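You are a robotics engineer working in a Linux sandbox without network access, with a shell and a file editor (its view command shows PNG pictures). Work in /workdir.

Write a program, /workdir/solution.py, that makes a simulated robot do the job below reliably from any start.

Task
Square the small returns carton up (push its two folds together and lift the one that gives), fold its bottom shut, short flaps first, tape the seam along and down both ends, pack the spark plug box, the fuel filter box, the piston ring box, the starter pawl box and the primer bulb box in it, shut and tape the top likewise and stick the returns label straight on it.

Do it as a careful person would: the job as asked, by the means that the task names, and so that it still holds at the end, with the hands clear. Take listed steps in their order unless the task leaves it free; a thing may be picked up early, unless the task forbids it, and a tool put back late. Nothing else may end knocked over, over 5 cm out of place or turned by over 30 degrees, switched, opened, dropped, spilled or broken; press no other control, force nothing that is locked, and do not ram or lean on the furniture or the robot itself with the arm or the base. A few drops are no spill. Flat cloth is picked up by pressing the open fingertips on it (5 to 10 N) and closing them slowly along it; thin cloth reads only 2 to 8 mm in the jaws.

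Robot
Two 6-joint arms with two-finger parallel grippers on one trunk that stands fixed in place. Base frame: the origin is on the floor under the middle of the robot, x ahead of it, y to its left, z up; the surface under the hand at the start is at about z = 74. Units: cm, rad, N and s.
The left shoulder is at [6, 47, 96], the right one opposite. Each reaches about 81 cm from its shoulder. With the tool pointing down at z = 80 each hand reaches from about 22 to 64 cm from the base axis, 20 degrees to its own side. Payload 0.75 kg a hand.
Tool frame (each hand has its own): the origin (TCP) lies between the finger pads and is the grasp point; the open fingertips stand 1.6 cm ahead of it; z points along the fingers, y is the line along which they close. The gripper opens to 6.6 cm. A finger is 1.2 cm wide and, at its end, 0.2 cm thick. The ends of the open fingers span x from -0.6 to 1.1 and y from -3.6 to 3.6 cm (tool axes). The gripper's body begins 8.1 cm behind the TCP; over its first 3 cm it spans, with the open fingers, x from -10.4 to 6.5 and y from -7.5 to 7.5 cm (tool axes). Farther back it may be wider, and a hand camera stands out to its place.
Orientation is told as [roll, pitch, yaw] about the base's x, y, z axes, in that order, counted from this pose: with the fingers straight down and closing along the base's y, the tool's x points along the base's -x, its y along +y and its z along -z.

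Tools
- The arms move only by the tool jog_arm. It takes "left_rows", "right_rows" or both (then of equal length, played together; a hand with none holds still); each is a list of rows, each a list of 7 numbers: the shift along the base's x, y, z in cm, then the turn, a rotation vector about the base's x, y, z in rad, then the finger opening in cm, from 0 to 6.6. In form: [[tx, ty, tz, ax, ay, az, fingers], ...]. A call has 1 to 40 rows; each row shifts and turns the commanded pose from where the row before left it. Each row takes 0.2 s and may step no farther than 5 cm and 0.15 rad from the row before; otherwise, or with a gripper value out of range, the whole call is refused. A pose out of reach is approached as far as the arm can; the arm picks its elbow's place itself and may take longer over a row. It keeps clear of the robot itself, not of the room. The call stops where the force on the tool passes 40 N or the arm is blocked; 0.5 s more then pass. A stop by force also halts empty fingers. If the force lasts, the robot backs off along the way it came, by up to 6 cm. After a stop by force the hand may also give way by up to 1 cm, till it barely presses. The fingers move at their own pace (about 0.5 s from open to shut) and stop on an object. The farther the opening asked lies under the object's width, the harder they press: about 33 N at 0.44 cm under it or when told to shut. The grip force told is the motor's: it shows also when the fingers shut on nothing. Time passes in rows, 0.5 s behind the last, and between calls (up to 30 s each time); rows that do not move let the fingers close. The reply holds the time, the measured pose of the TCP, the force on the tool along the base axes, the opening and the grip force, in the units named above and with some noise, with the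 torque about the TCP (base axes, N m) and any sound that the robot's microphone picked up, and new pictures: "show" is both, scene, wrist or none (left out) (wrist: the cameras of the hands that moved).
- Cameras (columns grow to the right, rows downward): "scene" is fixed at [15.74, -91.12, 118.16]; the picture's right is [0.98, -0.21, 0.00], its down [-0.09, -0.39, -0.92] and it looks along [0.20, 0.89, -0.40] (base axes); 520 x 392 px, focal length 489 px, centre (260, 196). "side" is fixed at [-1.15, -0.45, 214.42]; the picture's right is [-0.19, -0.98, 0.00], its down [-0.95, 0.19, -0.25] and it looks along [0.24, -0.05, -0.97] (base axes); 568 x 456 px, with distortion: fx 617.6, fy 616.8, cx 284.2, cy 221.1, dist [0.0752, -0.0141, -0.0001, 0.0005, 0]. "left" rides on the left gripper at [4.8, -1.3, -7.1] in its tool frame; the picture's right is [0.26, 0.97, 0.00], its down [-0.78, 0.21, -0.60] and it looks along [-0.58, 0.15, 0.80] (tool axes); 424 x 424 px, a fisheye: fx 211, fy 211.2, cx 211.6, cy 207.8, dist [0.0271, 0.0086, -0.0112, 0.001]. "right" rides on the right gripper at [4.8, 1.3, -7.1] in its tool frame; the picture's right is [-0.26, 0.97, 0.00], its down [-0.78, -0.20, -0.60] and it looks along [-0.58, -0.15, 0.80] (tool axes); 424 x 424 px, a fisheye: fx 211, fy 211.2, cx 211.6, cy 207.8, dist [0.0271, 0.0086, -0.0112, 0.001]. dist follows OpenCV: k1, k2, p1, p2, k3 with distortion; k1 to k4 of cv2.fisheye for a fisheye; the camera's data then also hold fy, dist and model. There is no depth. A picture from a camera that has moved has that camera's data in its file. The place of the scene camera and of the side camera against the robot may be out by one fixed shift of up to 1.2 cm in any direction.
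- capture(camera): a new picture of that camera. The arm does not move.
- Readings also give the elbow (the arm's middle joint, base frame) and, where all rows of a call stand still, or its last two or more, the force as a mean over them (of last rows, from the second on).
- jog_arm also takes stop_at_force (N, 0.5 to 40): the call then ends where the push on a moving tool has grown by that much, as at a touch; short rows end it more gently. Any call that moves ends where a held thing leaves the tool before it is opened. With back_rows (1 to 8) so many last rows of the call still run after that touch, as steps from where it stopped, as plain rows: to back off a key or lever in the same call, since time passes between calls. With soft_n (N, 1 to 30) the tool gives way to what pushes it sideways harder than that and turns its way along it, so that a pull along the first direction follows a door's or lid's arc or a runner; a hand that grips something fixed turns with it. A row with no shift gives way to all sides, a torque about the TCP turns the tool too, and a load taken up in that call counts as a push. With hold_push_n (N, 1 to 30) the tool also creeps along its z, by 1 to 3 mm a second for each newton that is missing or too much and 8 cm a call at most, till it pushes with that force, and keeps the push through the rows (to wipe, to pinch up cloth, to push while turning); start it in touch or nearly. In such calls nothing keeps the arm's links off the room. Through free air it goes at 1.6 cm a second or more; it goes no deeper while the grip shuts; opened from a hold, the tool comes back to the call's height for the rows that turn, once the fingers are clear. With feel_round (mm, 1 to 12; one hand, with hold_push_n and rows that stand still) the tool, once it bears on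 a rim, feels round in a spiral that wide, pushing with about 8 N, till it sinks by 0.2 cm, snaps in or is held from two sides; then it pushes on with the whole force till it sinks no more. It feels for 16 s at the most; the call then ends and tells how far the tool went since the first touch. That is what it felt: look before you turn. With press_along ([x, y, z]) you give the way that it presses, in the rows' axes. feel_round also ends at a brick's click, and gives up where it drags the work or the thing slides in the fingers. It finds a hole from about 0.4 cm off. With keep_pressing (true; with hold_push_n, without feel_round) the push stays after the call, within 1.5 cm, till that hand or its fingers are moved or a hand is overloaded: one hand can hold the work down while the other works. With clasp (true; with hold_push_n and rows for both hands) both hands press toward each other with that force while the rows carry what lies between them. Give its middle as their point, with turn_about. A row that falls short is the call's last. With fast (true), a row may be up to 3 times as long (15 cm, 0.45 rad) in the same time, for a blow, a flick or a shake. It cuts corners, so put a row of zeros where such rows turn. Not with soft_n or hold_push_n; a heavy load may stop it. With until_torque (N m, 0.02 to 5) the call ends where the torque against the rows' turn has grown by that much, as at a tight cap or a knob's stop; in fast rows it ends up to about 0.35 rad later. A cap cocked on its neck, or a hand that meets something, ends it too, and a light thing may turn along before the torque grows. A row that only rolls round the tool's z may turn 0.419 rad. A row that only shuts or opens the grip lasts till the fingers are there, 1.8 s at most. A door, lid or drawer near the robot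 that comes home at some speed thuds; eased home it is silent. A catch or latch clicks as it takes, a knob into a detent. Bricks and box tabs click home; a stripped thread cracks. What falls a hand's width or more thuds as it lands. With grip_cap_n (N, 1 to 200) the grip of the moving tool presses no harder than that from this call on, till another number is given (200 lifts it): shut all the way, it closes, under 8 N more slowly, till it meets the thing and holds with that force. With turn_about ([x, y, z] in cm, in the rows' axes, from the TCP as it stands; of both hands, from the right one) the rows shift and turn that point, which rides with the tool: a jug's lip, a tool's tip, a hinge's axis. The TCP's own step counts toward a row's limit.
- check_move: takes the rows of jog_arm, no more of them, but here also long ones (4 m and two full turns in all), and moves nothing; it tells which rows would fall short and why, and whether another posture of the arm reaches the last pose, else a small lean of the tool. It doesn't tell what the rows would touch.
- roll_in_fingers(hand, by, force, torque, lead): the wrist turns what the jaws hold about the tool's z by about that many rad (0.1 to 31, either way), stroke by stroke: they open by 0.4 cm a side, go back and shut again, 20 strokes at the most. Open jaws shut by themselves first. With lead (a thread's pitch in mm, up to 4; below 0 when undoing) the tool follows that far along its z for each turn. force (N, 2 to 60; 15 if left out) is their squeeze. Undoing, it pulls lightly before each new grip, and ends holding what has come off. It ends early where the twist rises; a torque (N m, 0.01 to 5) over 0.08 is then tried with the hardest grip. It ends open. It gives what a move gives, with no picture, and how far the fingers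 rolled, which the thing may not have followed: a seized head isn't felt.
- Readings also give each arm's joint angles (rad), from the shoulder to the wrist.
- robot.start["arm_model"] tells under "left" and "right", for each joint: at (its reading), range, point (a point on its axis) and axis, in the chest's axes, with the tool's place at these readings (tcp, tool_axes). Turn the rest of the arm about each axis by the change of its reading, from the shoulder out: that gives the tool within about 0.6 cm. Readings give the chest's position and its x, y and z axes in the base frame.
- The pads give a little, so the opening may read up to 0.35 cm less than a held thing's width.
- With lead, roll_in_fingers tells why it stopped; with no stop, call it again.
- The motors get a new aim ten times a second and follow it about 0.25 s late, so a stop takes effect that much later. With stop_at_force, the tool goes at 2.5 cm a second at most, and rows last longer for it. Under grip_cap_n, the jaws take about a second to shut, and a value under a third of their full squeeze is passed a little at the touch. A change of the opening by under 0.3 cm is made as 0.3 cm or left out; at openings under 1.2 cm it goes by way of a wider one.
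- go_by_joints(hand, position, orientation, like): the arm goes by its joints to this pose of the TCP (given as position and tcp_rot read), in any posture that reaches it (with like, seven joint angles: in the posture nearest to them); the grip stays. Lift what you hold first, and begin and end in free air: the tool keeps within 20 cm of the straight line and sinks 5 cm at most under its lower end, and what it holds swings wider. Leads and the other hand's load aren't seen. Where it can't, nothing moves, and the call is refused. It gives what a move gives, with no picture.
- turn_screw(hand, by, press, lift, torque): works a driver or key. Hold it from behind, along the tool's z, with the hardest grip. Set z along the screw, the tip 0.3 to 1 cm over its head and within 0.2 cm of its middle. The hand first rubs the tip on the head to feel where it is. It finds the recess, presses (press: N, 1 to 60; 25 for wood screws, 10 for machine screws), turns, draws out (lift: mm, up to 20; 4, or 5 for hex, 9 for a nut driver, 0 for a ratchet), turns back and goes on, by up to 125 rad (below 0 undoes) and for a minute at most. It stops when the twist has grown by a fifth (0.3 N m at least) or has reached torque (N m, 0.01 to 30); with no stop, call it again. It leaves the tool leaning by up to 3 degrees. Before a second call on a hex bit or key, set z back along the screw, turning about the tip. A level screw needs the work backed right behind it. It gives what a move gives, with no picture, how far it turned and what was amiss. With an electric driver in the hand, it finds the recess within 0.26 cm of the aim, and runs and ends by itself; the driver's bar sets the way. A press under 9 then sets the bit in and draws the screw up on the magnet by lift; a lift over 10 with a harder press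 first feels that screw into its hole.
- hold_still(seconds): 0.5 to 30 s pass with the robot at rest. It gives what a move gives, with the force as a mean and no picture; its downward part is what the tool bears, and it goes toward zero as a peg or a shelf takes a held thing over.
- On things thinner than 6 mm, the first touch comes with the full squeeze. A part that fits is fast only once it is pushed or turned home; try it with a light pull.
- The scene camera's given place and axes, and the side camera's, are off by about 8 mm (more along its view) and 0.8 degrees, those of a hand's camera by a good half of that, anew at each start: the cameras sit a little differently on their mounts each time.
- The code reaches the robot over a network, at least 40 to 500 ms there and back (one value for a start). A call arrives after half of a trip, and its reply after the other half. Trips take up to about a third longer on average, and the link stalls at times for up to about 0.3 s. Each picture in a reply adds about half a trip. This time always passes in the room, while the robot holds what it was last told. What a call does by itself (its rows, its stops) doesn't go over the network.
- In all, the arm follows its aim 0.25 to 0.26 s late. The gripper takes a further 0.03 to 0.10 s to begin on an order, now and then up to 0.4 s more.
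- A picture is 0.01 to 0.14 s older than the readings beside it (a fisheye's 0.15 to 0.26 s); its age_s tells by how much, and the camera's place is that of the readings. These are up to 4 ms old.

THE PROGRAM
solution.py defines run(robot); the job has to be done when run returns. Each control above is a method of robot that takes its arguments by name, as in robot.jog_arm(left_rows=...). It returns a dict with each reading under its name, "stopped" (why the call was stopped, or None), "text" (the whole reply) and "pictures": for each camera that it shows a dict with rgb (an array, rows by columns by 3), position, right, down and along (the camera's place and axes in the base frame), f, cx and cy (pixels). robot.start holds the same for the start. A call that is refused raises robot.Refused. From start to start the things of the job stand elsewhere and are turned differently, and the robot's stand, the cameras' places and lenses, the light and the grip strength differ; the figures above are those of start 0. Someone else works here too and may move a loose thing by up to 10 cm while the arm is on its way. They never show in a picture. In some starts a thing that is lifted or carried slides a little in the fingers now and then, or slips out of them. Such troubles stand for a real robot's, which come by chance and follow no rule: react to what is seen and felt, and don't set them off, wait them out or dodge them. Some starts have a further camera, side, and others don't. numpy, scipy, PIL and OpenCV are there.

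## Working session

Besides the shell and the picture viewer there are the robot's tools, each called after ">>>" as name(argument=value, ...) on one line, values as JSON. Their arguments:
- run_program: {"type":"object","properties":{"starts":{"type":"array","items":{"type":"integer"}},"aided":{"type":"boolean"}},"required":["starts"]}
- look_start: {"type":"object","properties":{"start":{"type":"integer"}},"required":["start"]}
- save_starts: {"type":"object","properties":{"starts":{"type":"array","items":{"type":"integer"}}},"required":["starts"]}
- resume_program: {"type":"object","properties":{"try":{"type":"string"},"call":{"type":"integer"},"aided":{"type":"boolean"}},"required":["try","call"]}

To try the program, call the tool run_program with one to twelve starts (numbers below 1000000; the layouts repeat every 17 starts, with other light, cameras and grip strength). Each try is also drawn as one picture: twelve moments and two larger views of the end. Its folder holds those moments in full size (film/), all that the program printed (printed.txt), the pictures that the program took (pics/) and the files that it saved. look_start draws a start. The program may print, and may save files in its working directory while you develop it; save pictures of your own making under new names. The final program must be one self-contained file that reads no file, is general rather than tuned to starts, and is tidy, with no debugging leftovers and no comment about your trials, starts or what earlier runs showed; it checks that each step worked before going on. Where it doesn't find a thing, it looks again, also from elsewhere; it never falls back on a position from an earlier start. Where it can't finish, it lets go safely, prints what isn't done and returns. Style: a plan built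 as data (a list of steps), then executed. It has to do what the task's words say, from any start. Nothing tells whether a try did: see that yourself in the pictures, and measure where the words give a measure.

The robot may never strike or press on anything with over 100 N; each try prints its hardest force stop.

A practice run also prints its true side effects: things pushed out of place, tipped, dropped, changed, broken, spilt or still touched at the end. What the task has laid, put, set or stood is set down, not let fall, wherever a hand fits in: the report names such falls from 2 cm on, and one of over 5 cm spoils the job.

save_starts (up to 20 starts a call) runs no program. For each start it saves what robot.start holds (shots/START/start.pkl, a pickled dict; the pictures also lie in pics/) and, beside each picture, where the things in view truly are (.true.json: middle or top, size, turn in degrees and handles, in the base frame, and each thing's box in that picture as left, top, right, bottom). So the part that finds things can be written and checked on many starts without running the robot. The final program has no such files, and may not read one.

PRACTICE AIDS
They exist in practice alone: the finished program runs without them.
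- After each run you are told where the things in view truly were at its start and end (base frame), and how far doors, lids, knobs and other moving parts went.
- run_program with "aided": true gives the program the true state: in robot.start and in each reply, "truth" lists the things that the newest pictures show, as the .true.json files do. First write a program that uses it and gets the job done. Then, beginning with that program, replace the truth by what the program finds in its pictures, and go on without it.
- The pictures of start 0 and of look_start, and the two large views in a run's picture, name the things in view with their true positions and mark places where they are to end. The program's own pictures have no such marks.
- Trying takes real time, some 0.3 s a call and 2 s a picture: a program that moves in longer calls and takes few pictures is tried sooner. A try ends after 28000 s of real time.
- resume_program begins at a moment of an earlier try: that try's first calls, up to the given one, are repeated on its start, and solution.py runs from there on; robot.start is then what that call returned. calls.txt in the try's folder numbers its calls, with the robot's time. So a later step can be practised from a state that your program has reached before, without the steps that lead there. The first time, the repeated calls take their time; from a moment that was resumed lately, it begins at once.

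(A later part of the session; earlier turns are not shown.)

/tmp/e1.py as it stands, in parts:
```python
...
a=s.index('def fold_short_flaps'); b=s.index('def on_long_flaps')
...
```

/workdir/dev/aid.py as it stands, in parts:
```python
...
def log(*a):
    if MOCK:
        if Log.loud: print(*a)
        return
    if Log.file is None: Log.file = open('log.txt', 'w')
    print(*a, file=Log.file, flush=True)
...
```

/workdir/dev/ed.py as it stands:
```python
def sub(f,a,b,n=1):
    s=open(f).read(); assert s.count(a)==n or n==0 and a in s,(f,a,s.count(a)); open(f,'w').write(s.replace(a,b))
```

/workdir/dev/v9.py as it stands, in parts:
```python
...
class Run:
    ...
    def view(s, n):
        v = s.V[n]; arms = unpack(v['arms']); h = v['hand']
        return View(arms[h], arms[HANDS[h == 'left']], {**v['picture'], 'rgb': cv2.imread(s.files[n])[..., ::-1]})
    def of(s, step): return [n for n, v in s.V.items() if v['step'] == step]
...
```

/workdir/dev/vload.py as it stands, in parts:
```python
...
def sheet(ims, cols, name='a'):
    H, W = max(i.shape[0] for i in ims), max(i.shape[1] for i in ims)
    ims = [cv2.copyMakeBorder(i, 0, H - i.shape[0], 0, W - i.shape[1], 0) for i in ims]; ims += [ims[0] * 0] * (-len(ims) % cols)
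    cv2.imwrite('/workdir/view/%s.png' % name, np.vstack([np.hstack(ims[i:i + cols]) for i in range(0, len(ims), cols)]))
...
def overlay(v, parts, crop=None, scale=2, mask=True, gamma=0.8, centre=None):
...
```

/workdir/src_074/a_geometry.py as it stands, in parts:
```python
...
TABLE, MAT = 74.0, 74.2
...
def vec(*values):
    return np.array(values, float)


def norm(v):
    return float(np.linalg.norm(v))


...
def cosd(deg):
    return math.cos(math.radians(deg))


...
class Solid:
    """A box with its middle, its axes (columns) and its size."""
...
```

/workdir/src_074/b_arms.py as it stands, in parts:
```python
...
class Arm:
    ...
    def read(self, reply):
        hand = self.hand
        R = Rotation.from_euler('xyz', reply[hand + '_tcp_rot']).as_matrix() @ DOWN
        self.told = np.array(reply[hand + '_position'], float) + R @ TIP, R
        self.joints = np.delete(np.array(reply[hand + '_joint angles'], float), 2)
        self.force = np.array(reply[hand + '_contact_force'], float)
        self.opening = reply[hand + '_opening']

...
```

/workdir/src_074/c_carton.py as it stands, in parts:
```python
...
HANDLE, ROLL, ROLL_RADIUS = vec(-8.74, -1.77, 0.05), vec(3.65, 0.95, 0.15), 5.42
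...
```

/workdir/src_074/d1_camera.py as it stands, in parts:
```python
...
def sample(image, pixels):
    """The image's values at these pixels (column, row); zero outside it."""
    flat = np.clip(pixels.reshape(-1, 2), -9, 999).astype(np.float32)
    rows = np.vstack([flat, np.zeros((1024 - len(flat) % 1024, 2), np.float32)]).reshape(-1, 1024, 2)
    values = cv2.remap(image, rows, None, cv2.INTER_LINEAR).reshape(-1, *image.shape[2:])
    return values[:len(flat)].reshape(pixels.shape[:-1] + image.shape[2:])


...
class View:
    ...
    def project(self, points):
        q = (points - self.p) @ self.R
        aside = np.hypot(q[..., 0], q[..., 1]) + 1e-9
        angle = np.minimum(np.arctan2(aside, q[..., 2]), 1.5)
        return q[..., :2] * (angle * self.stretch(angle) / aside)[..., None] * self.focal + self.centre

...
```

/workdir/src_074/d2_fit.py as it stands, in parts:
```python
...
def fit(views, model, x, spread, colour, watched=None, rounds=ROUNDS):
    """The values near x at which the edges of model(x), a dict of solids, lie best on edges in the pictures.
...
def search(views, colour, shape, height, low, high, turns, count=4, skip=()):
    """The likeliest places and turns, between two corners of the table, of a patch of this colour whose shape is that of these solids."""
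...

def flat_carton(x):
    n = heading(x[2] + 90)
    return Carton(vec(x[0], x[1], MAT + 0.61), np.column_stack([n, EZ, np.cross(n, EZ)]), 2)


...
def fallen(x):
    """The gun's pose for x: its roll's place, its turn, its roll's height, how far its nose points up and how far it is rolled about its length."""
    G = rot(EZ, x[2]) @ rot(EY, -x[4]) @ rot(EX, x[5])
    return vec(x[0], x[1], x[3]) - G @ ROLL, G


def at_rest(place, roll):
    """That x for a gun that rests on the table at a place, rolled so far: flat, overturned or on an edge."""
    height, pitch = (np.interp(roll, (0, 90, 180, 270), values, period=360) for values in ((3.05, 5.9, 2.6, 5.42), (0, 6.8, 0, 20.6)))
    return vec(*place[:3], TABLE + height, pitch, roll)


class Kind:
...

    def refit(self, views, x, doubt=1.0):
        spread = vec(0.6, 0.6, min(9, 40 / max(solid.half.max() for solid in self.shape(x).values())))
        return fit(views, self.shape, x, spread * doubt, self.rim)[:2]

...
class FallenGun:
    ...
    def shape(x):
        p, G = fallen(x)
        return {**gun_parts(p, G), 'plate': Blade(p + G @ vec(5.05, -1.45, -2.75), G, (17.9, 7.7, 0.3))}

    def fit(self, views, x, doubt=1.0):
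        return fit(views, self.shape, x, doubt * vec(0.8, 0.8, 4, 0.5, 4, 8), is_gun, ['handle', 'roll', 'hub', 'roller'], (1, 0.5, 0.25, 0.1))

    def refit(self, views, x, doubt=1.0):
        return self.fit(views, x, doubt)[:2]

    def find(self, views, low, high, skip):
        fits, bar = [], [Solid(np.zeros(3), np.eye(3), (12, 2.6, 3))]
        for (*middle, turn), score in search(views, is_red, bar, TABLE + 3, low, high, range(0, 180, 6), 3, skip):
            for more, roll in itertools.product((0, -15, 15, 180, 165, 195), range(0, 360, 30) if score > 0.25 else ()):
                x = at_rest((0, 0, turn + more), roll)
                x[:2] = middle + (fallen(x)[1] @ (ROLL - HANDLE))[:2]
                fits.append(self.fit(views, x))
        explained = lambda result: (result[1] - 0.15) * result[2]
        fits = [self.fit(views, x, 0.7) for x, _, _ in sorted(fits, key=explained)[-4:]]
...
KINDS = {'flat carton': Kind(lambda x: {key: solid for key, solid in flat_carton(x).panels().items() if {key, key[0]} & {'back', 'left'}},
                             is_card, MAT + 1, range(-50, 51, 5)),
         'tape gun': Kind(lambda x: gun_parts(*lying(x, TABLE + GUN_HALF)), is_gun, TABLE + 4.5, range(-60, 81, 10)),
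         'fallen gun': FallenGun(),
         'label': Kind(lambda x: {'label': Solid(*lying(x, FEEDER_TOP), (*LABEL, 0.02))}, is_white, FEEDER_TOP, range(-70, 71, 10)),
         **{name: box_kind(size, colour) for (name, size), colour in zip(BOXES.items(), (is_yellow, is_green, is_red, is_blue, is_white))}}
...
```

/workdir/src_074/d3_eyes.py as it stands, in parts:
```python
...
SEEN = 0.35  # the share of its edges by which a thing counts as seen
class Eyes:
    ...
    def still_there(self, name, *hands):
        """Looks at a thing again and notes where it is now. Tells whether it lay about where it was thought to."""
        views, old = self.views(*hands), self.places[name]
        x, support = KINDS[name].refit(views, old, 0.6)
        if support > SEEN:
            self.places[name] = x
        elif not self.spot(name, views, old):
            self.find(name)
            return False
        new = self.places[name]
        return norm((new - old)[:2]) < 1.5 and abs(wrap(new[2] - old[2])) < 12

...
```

```bash
cd /workdir && cat > dev/t14.py <<'E'
exec(open('/workdir/dev/v9.py').read())
r = Run(76, 117)
ims = [cv2.resize(cv2.imread(r.files[n])[120:380, 80:340], None, fx=1.6, fy=1.6) for n in (494, 496)] + [cv2.resize(cv2.imread(r.files[809]), (416, 416))]
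cv2.imwrite('/workdir/view/a.png', np.hstack(ims))
E
python dev/t14.py; cat dev/vload.py; grep -h "refit support" runs/07[146]_*/log.txt | awk '{print $3}' | sort -n | awk '{a[int($1*20)]++} END{for(k=0;k<20;k++) printf "%.2f:%d ", k/20, a[k]; print ""}'
```

```text
import pickle, glob, time, sys, os
for _f in ['a_geometry', 'b_arms', 'c_carton'] + [os.path.basename(f)[:-3] for f in sorted(glob.glob('/workdir/src/d[12]_*.py'))]: exec(compile(open('/workdir/src/%s.py' % _f).read(), _f, 'exec'))
np.set_printoptions(precision=2, suppress=True, linewidth=200)
def arm_of(s, h, cal=None):
    a = object.__new__(Arm); a.hand = h; a.joints = s['joints'][h]; a.told = s['told'][h]; a.opening = s['opening'][h]
    a.calibrate(cal[h] if cal else FLAWS * 0); return a
def shots(start): return pickle.load(open(glob.glob('/workdir/runs/05[789]_start%d/shots.pkl' % start)[0], 'rb'))
def bgr(v, gamma=1): return np.uint8(255 * np.clip((np.exp(v.tone) - 10) / 255, 0, 1) ** gamma)[..., ::-1].copy()
def sheet(ims, cols, name='a'):
    H, W = max(i.shape[0] for i in ims), max(i.shape[1] for i in ims)
    ims = [cv2.copyMakeBorder(i, 0, H - i.shape[0], 0, W - i.shape[1], 0) for i in ims]; ims += [ims[0] * 0] * (-len(ims) % cols)
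    cv2.imwrite('/workdir/view/%s.png' % name, np.vstack([np.hstack(ims[i:i + cols]) for i in range(0, len(ims), cols)]))
def view_of(s, cal):
    return View(arm_of(s, s['hand'], cal), arm_of(s, [h for h in HANDS if h != s['hand']][0], cal), s['picture'])
def overlay(v, parts, crop=None, scale=2, mask=True, gamma=0.8, centre=None):
    im = bgr(v, gamma)
    if mask: im[(v.clear < .5) & ((np.indices(v.clear.shape).sum(0) % 4) == 0)] = (255, 0, 255)
    im = cv2.resize(im, None, fx=scale, fy=scale, interpolation=cv2.INTER_CUBIC)
    if parts:
        px = v.project(seen_marks(v, parts, list(parts))[0](parts))
        for p in px: cv2.circle(im, tuple(np.rint((p + .5) * scale - .5).astype(int)), 1 if scale > 1.4 else 0, (255, 255, 0), -1)
    if crop:
        c = (v.project(np.mean([p.p for p in parts.values()], 0) if centre is None else centre) * scale).astype(int); n = int(crop * scale); c = np.clip(c - n // 2, 0, len(im) - n); im = im[c[1]:c[1] + n, c[0]:c[0] + n]
    return im
0.00:2 0.05:3 0.10:1 0.15:0 0.20:2 0.25:4 0.30:14 0.35:21 0.40:15 0.45:35 0.50:133 0.55:171 0.60:194 0.65:78 0.70:60 0.75:19 0.80:3 0.85:2 0.90:0 0.95:0 
```

View /workdir/view/a.png

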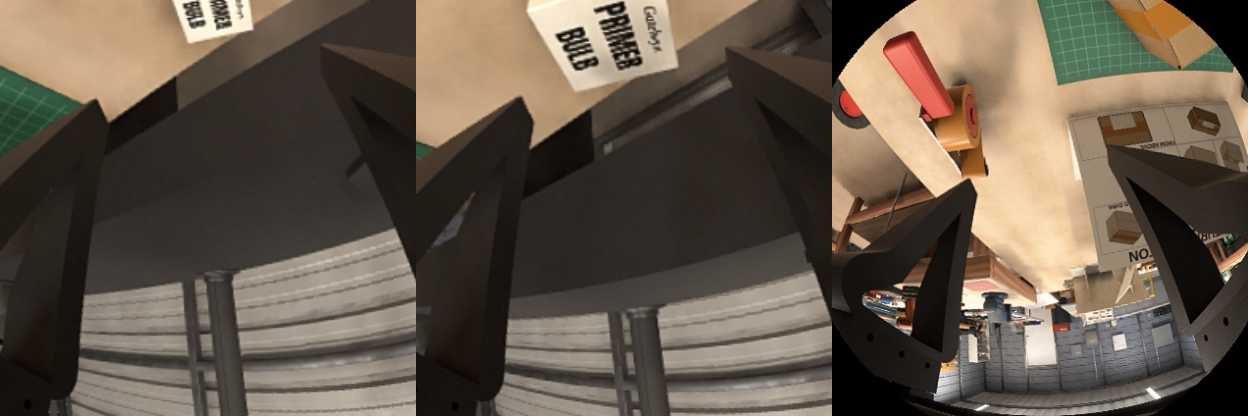

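```bash
cd /workdir && cat > dev/t14.py <<'E'
exec(open('/workdir/dev/v9.py').read())
for f in sorted(glob.glob('/workdir/runs/07[0146]_*/log.txt')):
    L = open(f).read().split('\n'); r = None; seen = 0
    for i, l in enumerate(L):
        m = re.match(r'\s+refit support ([\d.]+)', l)
        if not m or float(m[1]) > 0.36 or not re.match(r'#\d+ view', L[i - 1]): continue
        ns = []; k = i - 1
        while re.match(r'#\d+ view', L[k]): ns.append(int(L[k].split()[0][1:])); k -= 1
        t = next((x for x in L[i:i + 40] if 'THING' in x), None)
        m2 = t and re.match(r'\s+THING ([a-z ]+) \[(.*?)\] -> \[(.*?)\]', t)
        if not m2 or m2[1] not in KINDS or seen > 2: continue
        seen += 1
        name, old, new = m2[1], np.array(m2[2].split(), float), np.array(m2[3].split(), float)
        r = r or Run(int(f.split('/')[-2][:3]), int(f.split('/')[-2].split('start')[1]))
        K = KINDS[name]; views = [r.view(n) for n in ns]
        if name == 'fallen gun': continue
        spread = vec(0.6, 0.6, min(9, 40 / max(solid.half.max() for solid in K.shape(old).values()))) * 0.6
        x, s, _ = fit(views, K.shape, old, spread, lambda tone: np.ones(tone.shape[:-1]))
        print(f.split('/')[-2], ns[0], name[:10], 'moved %.1f' % norm((new - old)[:2]), 'coloured', m[1], 'plain %.2f' % s, 'off', (x - old).round(1))
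E
python dev/t14.py
```

```text
070_start51 381 spark plug moved 5.5 coloured 0.02 plain 0.10 off [-0.9  0.3  0.2]
070_start63 333 tape gun moved 5.6 coloured 0.13 plain 0.14 off [0.1 0.1 0.4]
070_start67 466 starter pa moved 8.9 coloured 0.02 plain 0.05 off [ 0.1  0.1 -2.5]
070_start71 355 spark plug moved 8.7 coloured 0.04 plain 0.09 off [-0.6  0.3 -1.6]
071_start66 376 fuel filte moved 7.6 coloured 0.03 plain 0.10 off [-0.4 -0.4  3.5]
071_start66 379 fuel filte moved 2.5 coloured 0.21 plain 0.24 off [ 0.1  0.1 -1.5]
071_start66 448 primer bul moved 0.3 coloured 0.32 plain 0.50 off [-0.2  0.   1.3]
071_start85 46 flat carto moved 0.6 coloured 0.36 plain 0.36 off [ 0.4 -0.2  0. ]
071_start87 46 flat carto moved 0.4 coloured 0.35 plain 0.35 off [ 0.4 -0.  -0.3]
074_start105 46 flat carto moved 0.1 coloured 0.36 plain 0.36 off [ 0.  -0.2 -0.4]
074_start105 392 piston rin moved 9.2 coloured 0.01 plain 0.03 off [0.1 0.  1. ]
074_start106 388 piston rin moved 4.4 coloured 0.05 plain 0.07 off [0.  0.5 4.8]
074_start107 353 spark plug moved 6.7 coloured 0.07 plain 0.15 off [ 0.4 -0.   2.5]
074_start108 46 flat carto moved 0.2 coloured 0.36 plain 0.36 off [-0.  -0.2 -0.1]
076_start112 46 flat carto moved 0.2 coloured 0.36 plain 0.36 off [ 0.1 -0.1 -0.5]
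076_start112 508 primer bul moved 0.0 coloured 0.35 plain 0.44 off [ 0.1 -0.  -1.6]
076_start113 426 primer bul moved 4.5 coloured 0.09 plain 0.12 off [ 0.5  0.2 -2.1]
076_start117 496 primer bul moved 0.2 coloured 0.24 plain 0.53 off [-0.1  0.1  0.4]
076_start117 507 primer bul moved 0.1 coloured 0.31 plain 0.59 off [-0.1  0.   0.1]
076_start117 518 primer bul moved 0.1 coloured 0.32 plain 0.55 off [-0.1  0.   0.2]
```

```bash
cd /workdir && cat > /tmp/e1.py <<'E'
import sys; sys.path.insert(0, '/workdir/dev')
from ed import sub
f = '/workdir/src/d2_fit.py'
sub(f, '''def flat_carton(x):''', '''def is_anything(tone):
    return np.ones(tone.shape[:-1])


def flat_carton(x):''')
sub(f, '''    def refit(self, views, x, doubt=1.0):
        spread = vec(0.6, 0.6, min(9, 40 / max(solid.half.max() for solid in self.shape(x).values())))
        return fit(views, self.shape, x, spread * doubt, self.rim)[:2]''', '''    def refit(self, views, x, doubt=1.0, colour=None):
        spread = vec(0.6, 0.6, min(9, 40 / max(solid.half.max() for solid in self.shape(x).values())))
        return fit(views, self.shape, x, spread * doubt, colour or self.rim)[:2]''')
sub(f, '''    def fit(self, views, x, doubt=1.0):
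        return fit(views, self.shape, x, doubt * vec(0.8, 0.8, 4, 0.5, 4, 8), is_gun, ['handle', 'roll', 'hub', 'roller'], (1, 0.5, 0.25, 0.1))

    def refit(self, views, x, doubt=1.0):
        return self.fit(views, x, doubt)[:2]

    def find(self, views, low, high, skip):
        fits, bar = [], [Solid(np.zeros(3), np.eye(3), (12, 2.6, 3))]
        for (*middle, turn), score in search(views, is_red, bar, TABLE + 3, low, high, range(0, 180, 6), 3, skip):
            for more, roll in itertools.product((0, -15, 15, 180, 165, 195), range(0, 360, 30) if score > 0.25 else ()):
                x = at_rest((0, 0, turn + more), roll)
                x[:2] = middle + (fallen(x)[1] @ (ROLL - HANDLE))[:2]
                fits.append(self.fit(views, x))
''', '''    def fit(self, views, x, doubt=1.0, colour=None):
        return fit(views, self.shape, x, doubt * vec(0.8, 0.8, 4, 0.5, 4, 8), colour or is_gun, ['handle', 'roll', 'hub', 'roller'], (1, 0.5, 0.25, 0.1))

    def refit(self, *arguments):
        return self.fit(*arguments)[:2]

    def find(self, views, low, high, skip):
        fits, handle_down = [], [at_rest((0, 0, 0), roll) for roll in range(0, 360, 30)]
        handle_up = [[vec(0, 0, 0, TABLE + ROLL_RADIUS, pitch, 270)] for pitch in (4, -11, -26, -41, -54)]
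        for rests in (handle_down, *handle_up):
            bar, height = Solid(np.zeros(3), np.eye(3), (12 * cosd(rests[0][4]), 2.6, 3)), self.shape(rests[0])['handle'].p[2]
            for (*middle, turn), score in search(views, is_red, [bar], height, low, high, range(0, 180, 6), 3, skip):
                for more, rest in itertools.product((0, -15, 15, 180, 165, 195), rests if score > 0.25 else ()):
                    x = rest + (0, 0, turn + more, 0, 0, 0)
                    x[:2] = middle + (fallen(x)[1] @ (ROLL - HANDLE))[:2]
                    fits.append(self.fit(views, x))
''')
f = '/workdir/src/d3_eyes.py'
sub(f, '''        x, support = KINDS[name].refit(views, old, 0.6)
        if support > SEEN:
            self.places[name] = x
''', '''        x, support = KINDS[name].refit(views, old, 0.6)
        if support <= SEEN:  # a close picture may have a colour cast
            x, support = KINDS[name].refit(views, old, 0.6, is_anything)
        if support > SEEN:
            self.places[name] = x
''')
E
python /tmp/e1.py; sed -n 1200,1224p runs/076_start117/log.txt | grep "view right" | tr '\n' ' '; cat > dev/t15.py <<'E'
exec(open('/workdir/dev/v9.py').read())
r = Run(76, 117); views = [r.view(n) for n in (809, 811, 813, 815)]
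t = time.time(); x, s = KINDS['fallen gun'].find(views, vec(14, -64), vec(96, 64), []); print(x, s, time.time() - t)
sheet([overlay(v, KINDS['fallen gun'].shape(x), 180, 2) for v in views], 4)
E
python dev/t15.py; sed -n 145,153p dev/aid.py; sed -n 245,290p dev/aid.py
```

```text
#809 view right #811 view right #813 view right #815 view right #818 view right #821 view right #824 view right #827 view right #830 view right [ 51.07 -37.47 347.88  79.23 -25.84 269.3 ] 0.5749394297599792 11.15241026878357
    if r[0] - r[1] < 0.4: note('red %.2f %.2f' % tuple(r))
    return r
Eyes.redness = redness
_refit = Kind.refit
def refit(self, *a):
    r = _refit(self, *a)
    if len(a) > 2: log('   refit support %.2f' % r[1])
    return r
Kind.refit = refit
def best_grasp(job, name, *a):
    t = time.process_time(); r = _best_grasp(job, name, *a); log('   grasp', r, '%.1fs' % (time.process_time() - t))
    if MOCK and (r.turn % 90 or r.tilt != 24 or r.roll or r.bent) or r.room < 0.5 or len(a[0]) > 3: note('grasp %.1f' % r.room, *r[2:5], 'B' * r.bent)
    return r
def true_rest(T):
    t = T.get('red tape gun')
    if not t or 'handles' not in t: return None
    out = []; c = np.array(t['centre'], float)
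    for roll in range(0, 360, 45):
        G = true_gun(T, fallen(at_rest((0, 0, t['yaw']), roll))[1])[1]; e = Rotation.from_matrix(G).as_euler('ZYX', degrees=True); m = c + Log.shift + G @ ROLL
        out.append((norm(c + G @ vec(-9.34, -1.7, 0) - t['handles'][0]) + abs(math.degrees(math.acos(np.clip(G[2, 2], -1, 1))) - t['tilt']) / 10, roll, vec(m[0], m[1], e[0], m[2], -e[1], e[2])))
    return min(out)[2]
def gun_off(x, t): return vec(*(x - t)[:2], *wrap((x - t)[2:]))
_find = Eyes.find
def find(self, name, views=()):
    if name != 'fallen gun': return _find(self, name, views)
    ns = list(Log.views)[-4:]; T = {}; err = x = None
    for n in ns: T.update(Log.views[n]['truth'])
    t = true_rest(T); t0 = time.process_time()
    try:
        if TRUE_GUN and t is not None:
            if self.spot(name, views): x = self.places[name]
        else: _find(self, name, views); x = self.places[name]
    except Failed as e: err = e
    Log.looks.append(dict(kind='fallen', step=Log.step, views=ns, found=x, true=t, raw=T.get('red tape gun'), places=dict(self.places)))
    log('   FALLEN', x, 'true', t, '%.0fs' % (time.process_time() - t0), T.get('red tape gun'))
    ok = t is not None and x is not None and np.abs(gun_off(x, t) / (1.2, 1.2, 7, 1, 8, 12)).max() < 1
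    Log.notes.append('unseen' if t is None else ','.join('%.0f' % v for v in t) + 'X' * (not ok))
    if TRUE_GUN and t is not None and not ok: self.places[name] = t; err = None
    if err: raise err
Eyes.find = find
_gun_grip = gun_grip
def gun_grip(job, poses, edge):
    t = time.process_time(); r = _gun_grip(job, poses, edge); log('   grip', edge, r and (r[0], 'of', len(poses), r[1][0], r[1][1][:, 2], r[2]), '%.1fs' % (time.process_time() - t)); return r
```

View /workdir/view/a.png

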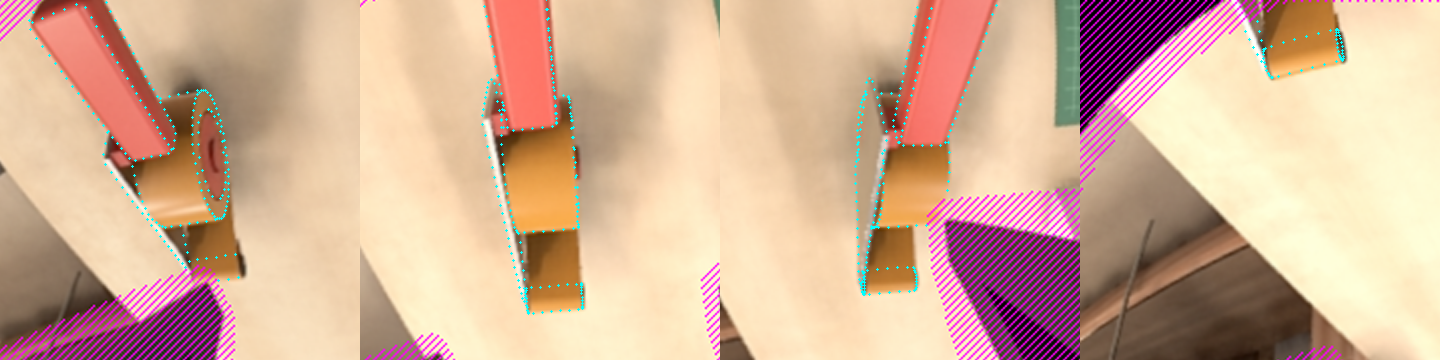

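```bash
cd /workdir && cat > dev/t16.py <<'E'
exec(open('/workdir/dev/v9.py').read())
ims = []
for start, mat in ((100, (37, 1)), (101, (42, 6)), (104, (48, 1)), (105, (37, 6)), (102, (43, 1)), (107, (47, 1))):
    r = Run(74, start); ns = [n for n in r.of('ready') if r.V[n]['hand'] == 'right'][-2:]
    v = r.view(ns[-1]); k = 3
    X, Y = np.meshgrid(np.arange(100, 10, -1 / k), np.arange(-10, -80, -1 / k), indexing='ij')
    im = np.uint8(np.clip(np.exp(sample(v.tone, v.project(np.stack([X, Y, 74 + 0 * X], -1)))) - 10, 0, 255))[..., ::-1].copy()
    for y in (-50, -55, -60, -65): cv2.line(im, (int((-10 - y) * k), 0), (int((-10 - y) * k), 12 + 10 * (y % 10 == 0)), (255, 255, 0), 1)
    y = mat[1] - 58; cv2.line(im, (int((-10 - y) * k), 100), (int((-10 - y) * k), 200), (0, 0, 255), 1)
    cv2.putText(im, str(mat), (3, 265), 0, 0.5, (0, 255, 255), 1); ims.append(im)
sheet(ims, 6)
E
python dev/t16.py
```

```text
(no output)
```

View /workdir/view/a.png

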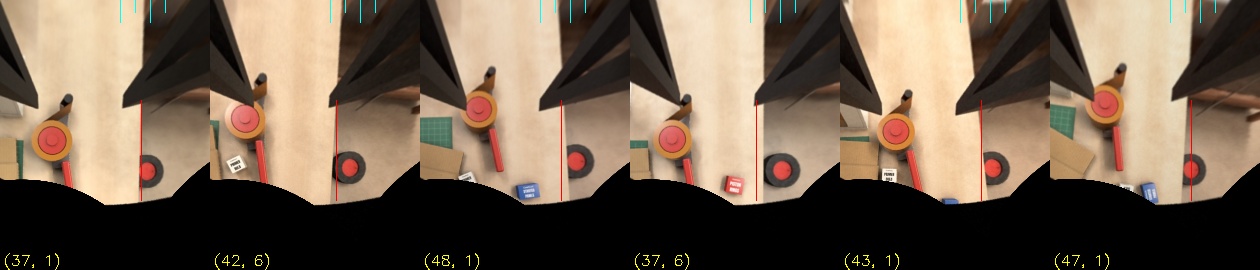

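```bash
cd /workdir && wc -l src/*.py && grep -n "^def \|^class " src/e_steps.py
```

```text
   154 src/a_geometry.py
   394 src/b_arms.py
    89 src/c_carton.py
   175 src/d1_camera.py
   300 src/d2_fit.py
   162 src/d3_eyes.py
   946 src/e_steps.py
    83 src/f_plan.py
  2303 total
12:class Job:
79:def get_ready(job):
86:def on_short_wall(c, hand, along_wall, lean, press):
93:def askew(c, leans=(4, 4), press=0.3):
98:class Opening:
140:def slide_carton(job):
166:def push_folds(job):
192:def standing(middle, angle, tip=90):
197:def stand_up(job):
211:def astride_folds(c, off):
226:def square_up(job):
253:def posed(c, middle, turn=0.0, roll=0.0):
260:def by_walls(c, walls, press):
271:def turn_carton(job, seam, half_round=False):
302:def clasp(c, press, pitch=0.0):
312:def turn_over(job):
338:def on_short_flaps(c, folding, angle, off=0.0):
351:def bend_short_flaps(job, folding, goal, seconds):
366:def fold_short_flaps(job):
383:def on_long_flaps(c, angle, off, tilt, inside=False):
395:def fold_long_flaps(job):
417:def spread_flaps(job):
441:def gun_axes(travel, lean):
447:def holding(job, roller, axes):
453:def rearing(job, place, share):
462:def gun_aloft(job, place):
468:def show_gun(job):
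474:def check_grip(job):
481:def take_gun(job):
509:def lift_gun(job):
516:def return_gun(job):
532:def gun_way(job, goal):
546:def gun_grip(job, poses, part):
570:def lead_gun(job, part, way, rolling=()):
593:def shift_gun(job, home):
609:def recover_gun(job):
623:def hold_seam(job):
633:class Roller:
679:def roll_tape(job):
706:def taped_halves(job):
719:def tape_seam(job):
746:def on_box(job, name, grasp):
754:def best_grasp(job, name, tilts, rolls, onwards, shifts):
772:def take_box(job, name, grasp, shifts):
795:def set_box_down(job, shift):
804:def fetch_box(job, name):
821:def find_box(job, name):
839:def pack_box(job, name):
871:def take_label(job):
898:def label_place(c):
903:def dab(job, s):
911:def lay_label(job):
933:def press_label(job):
```

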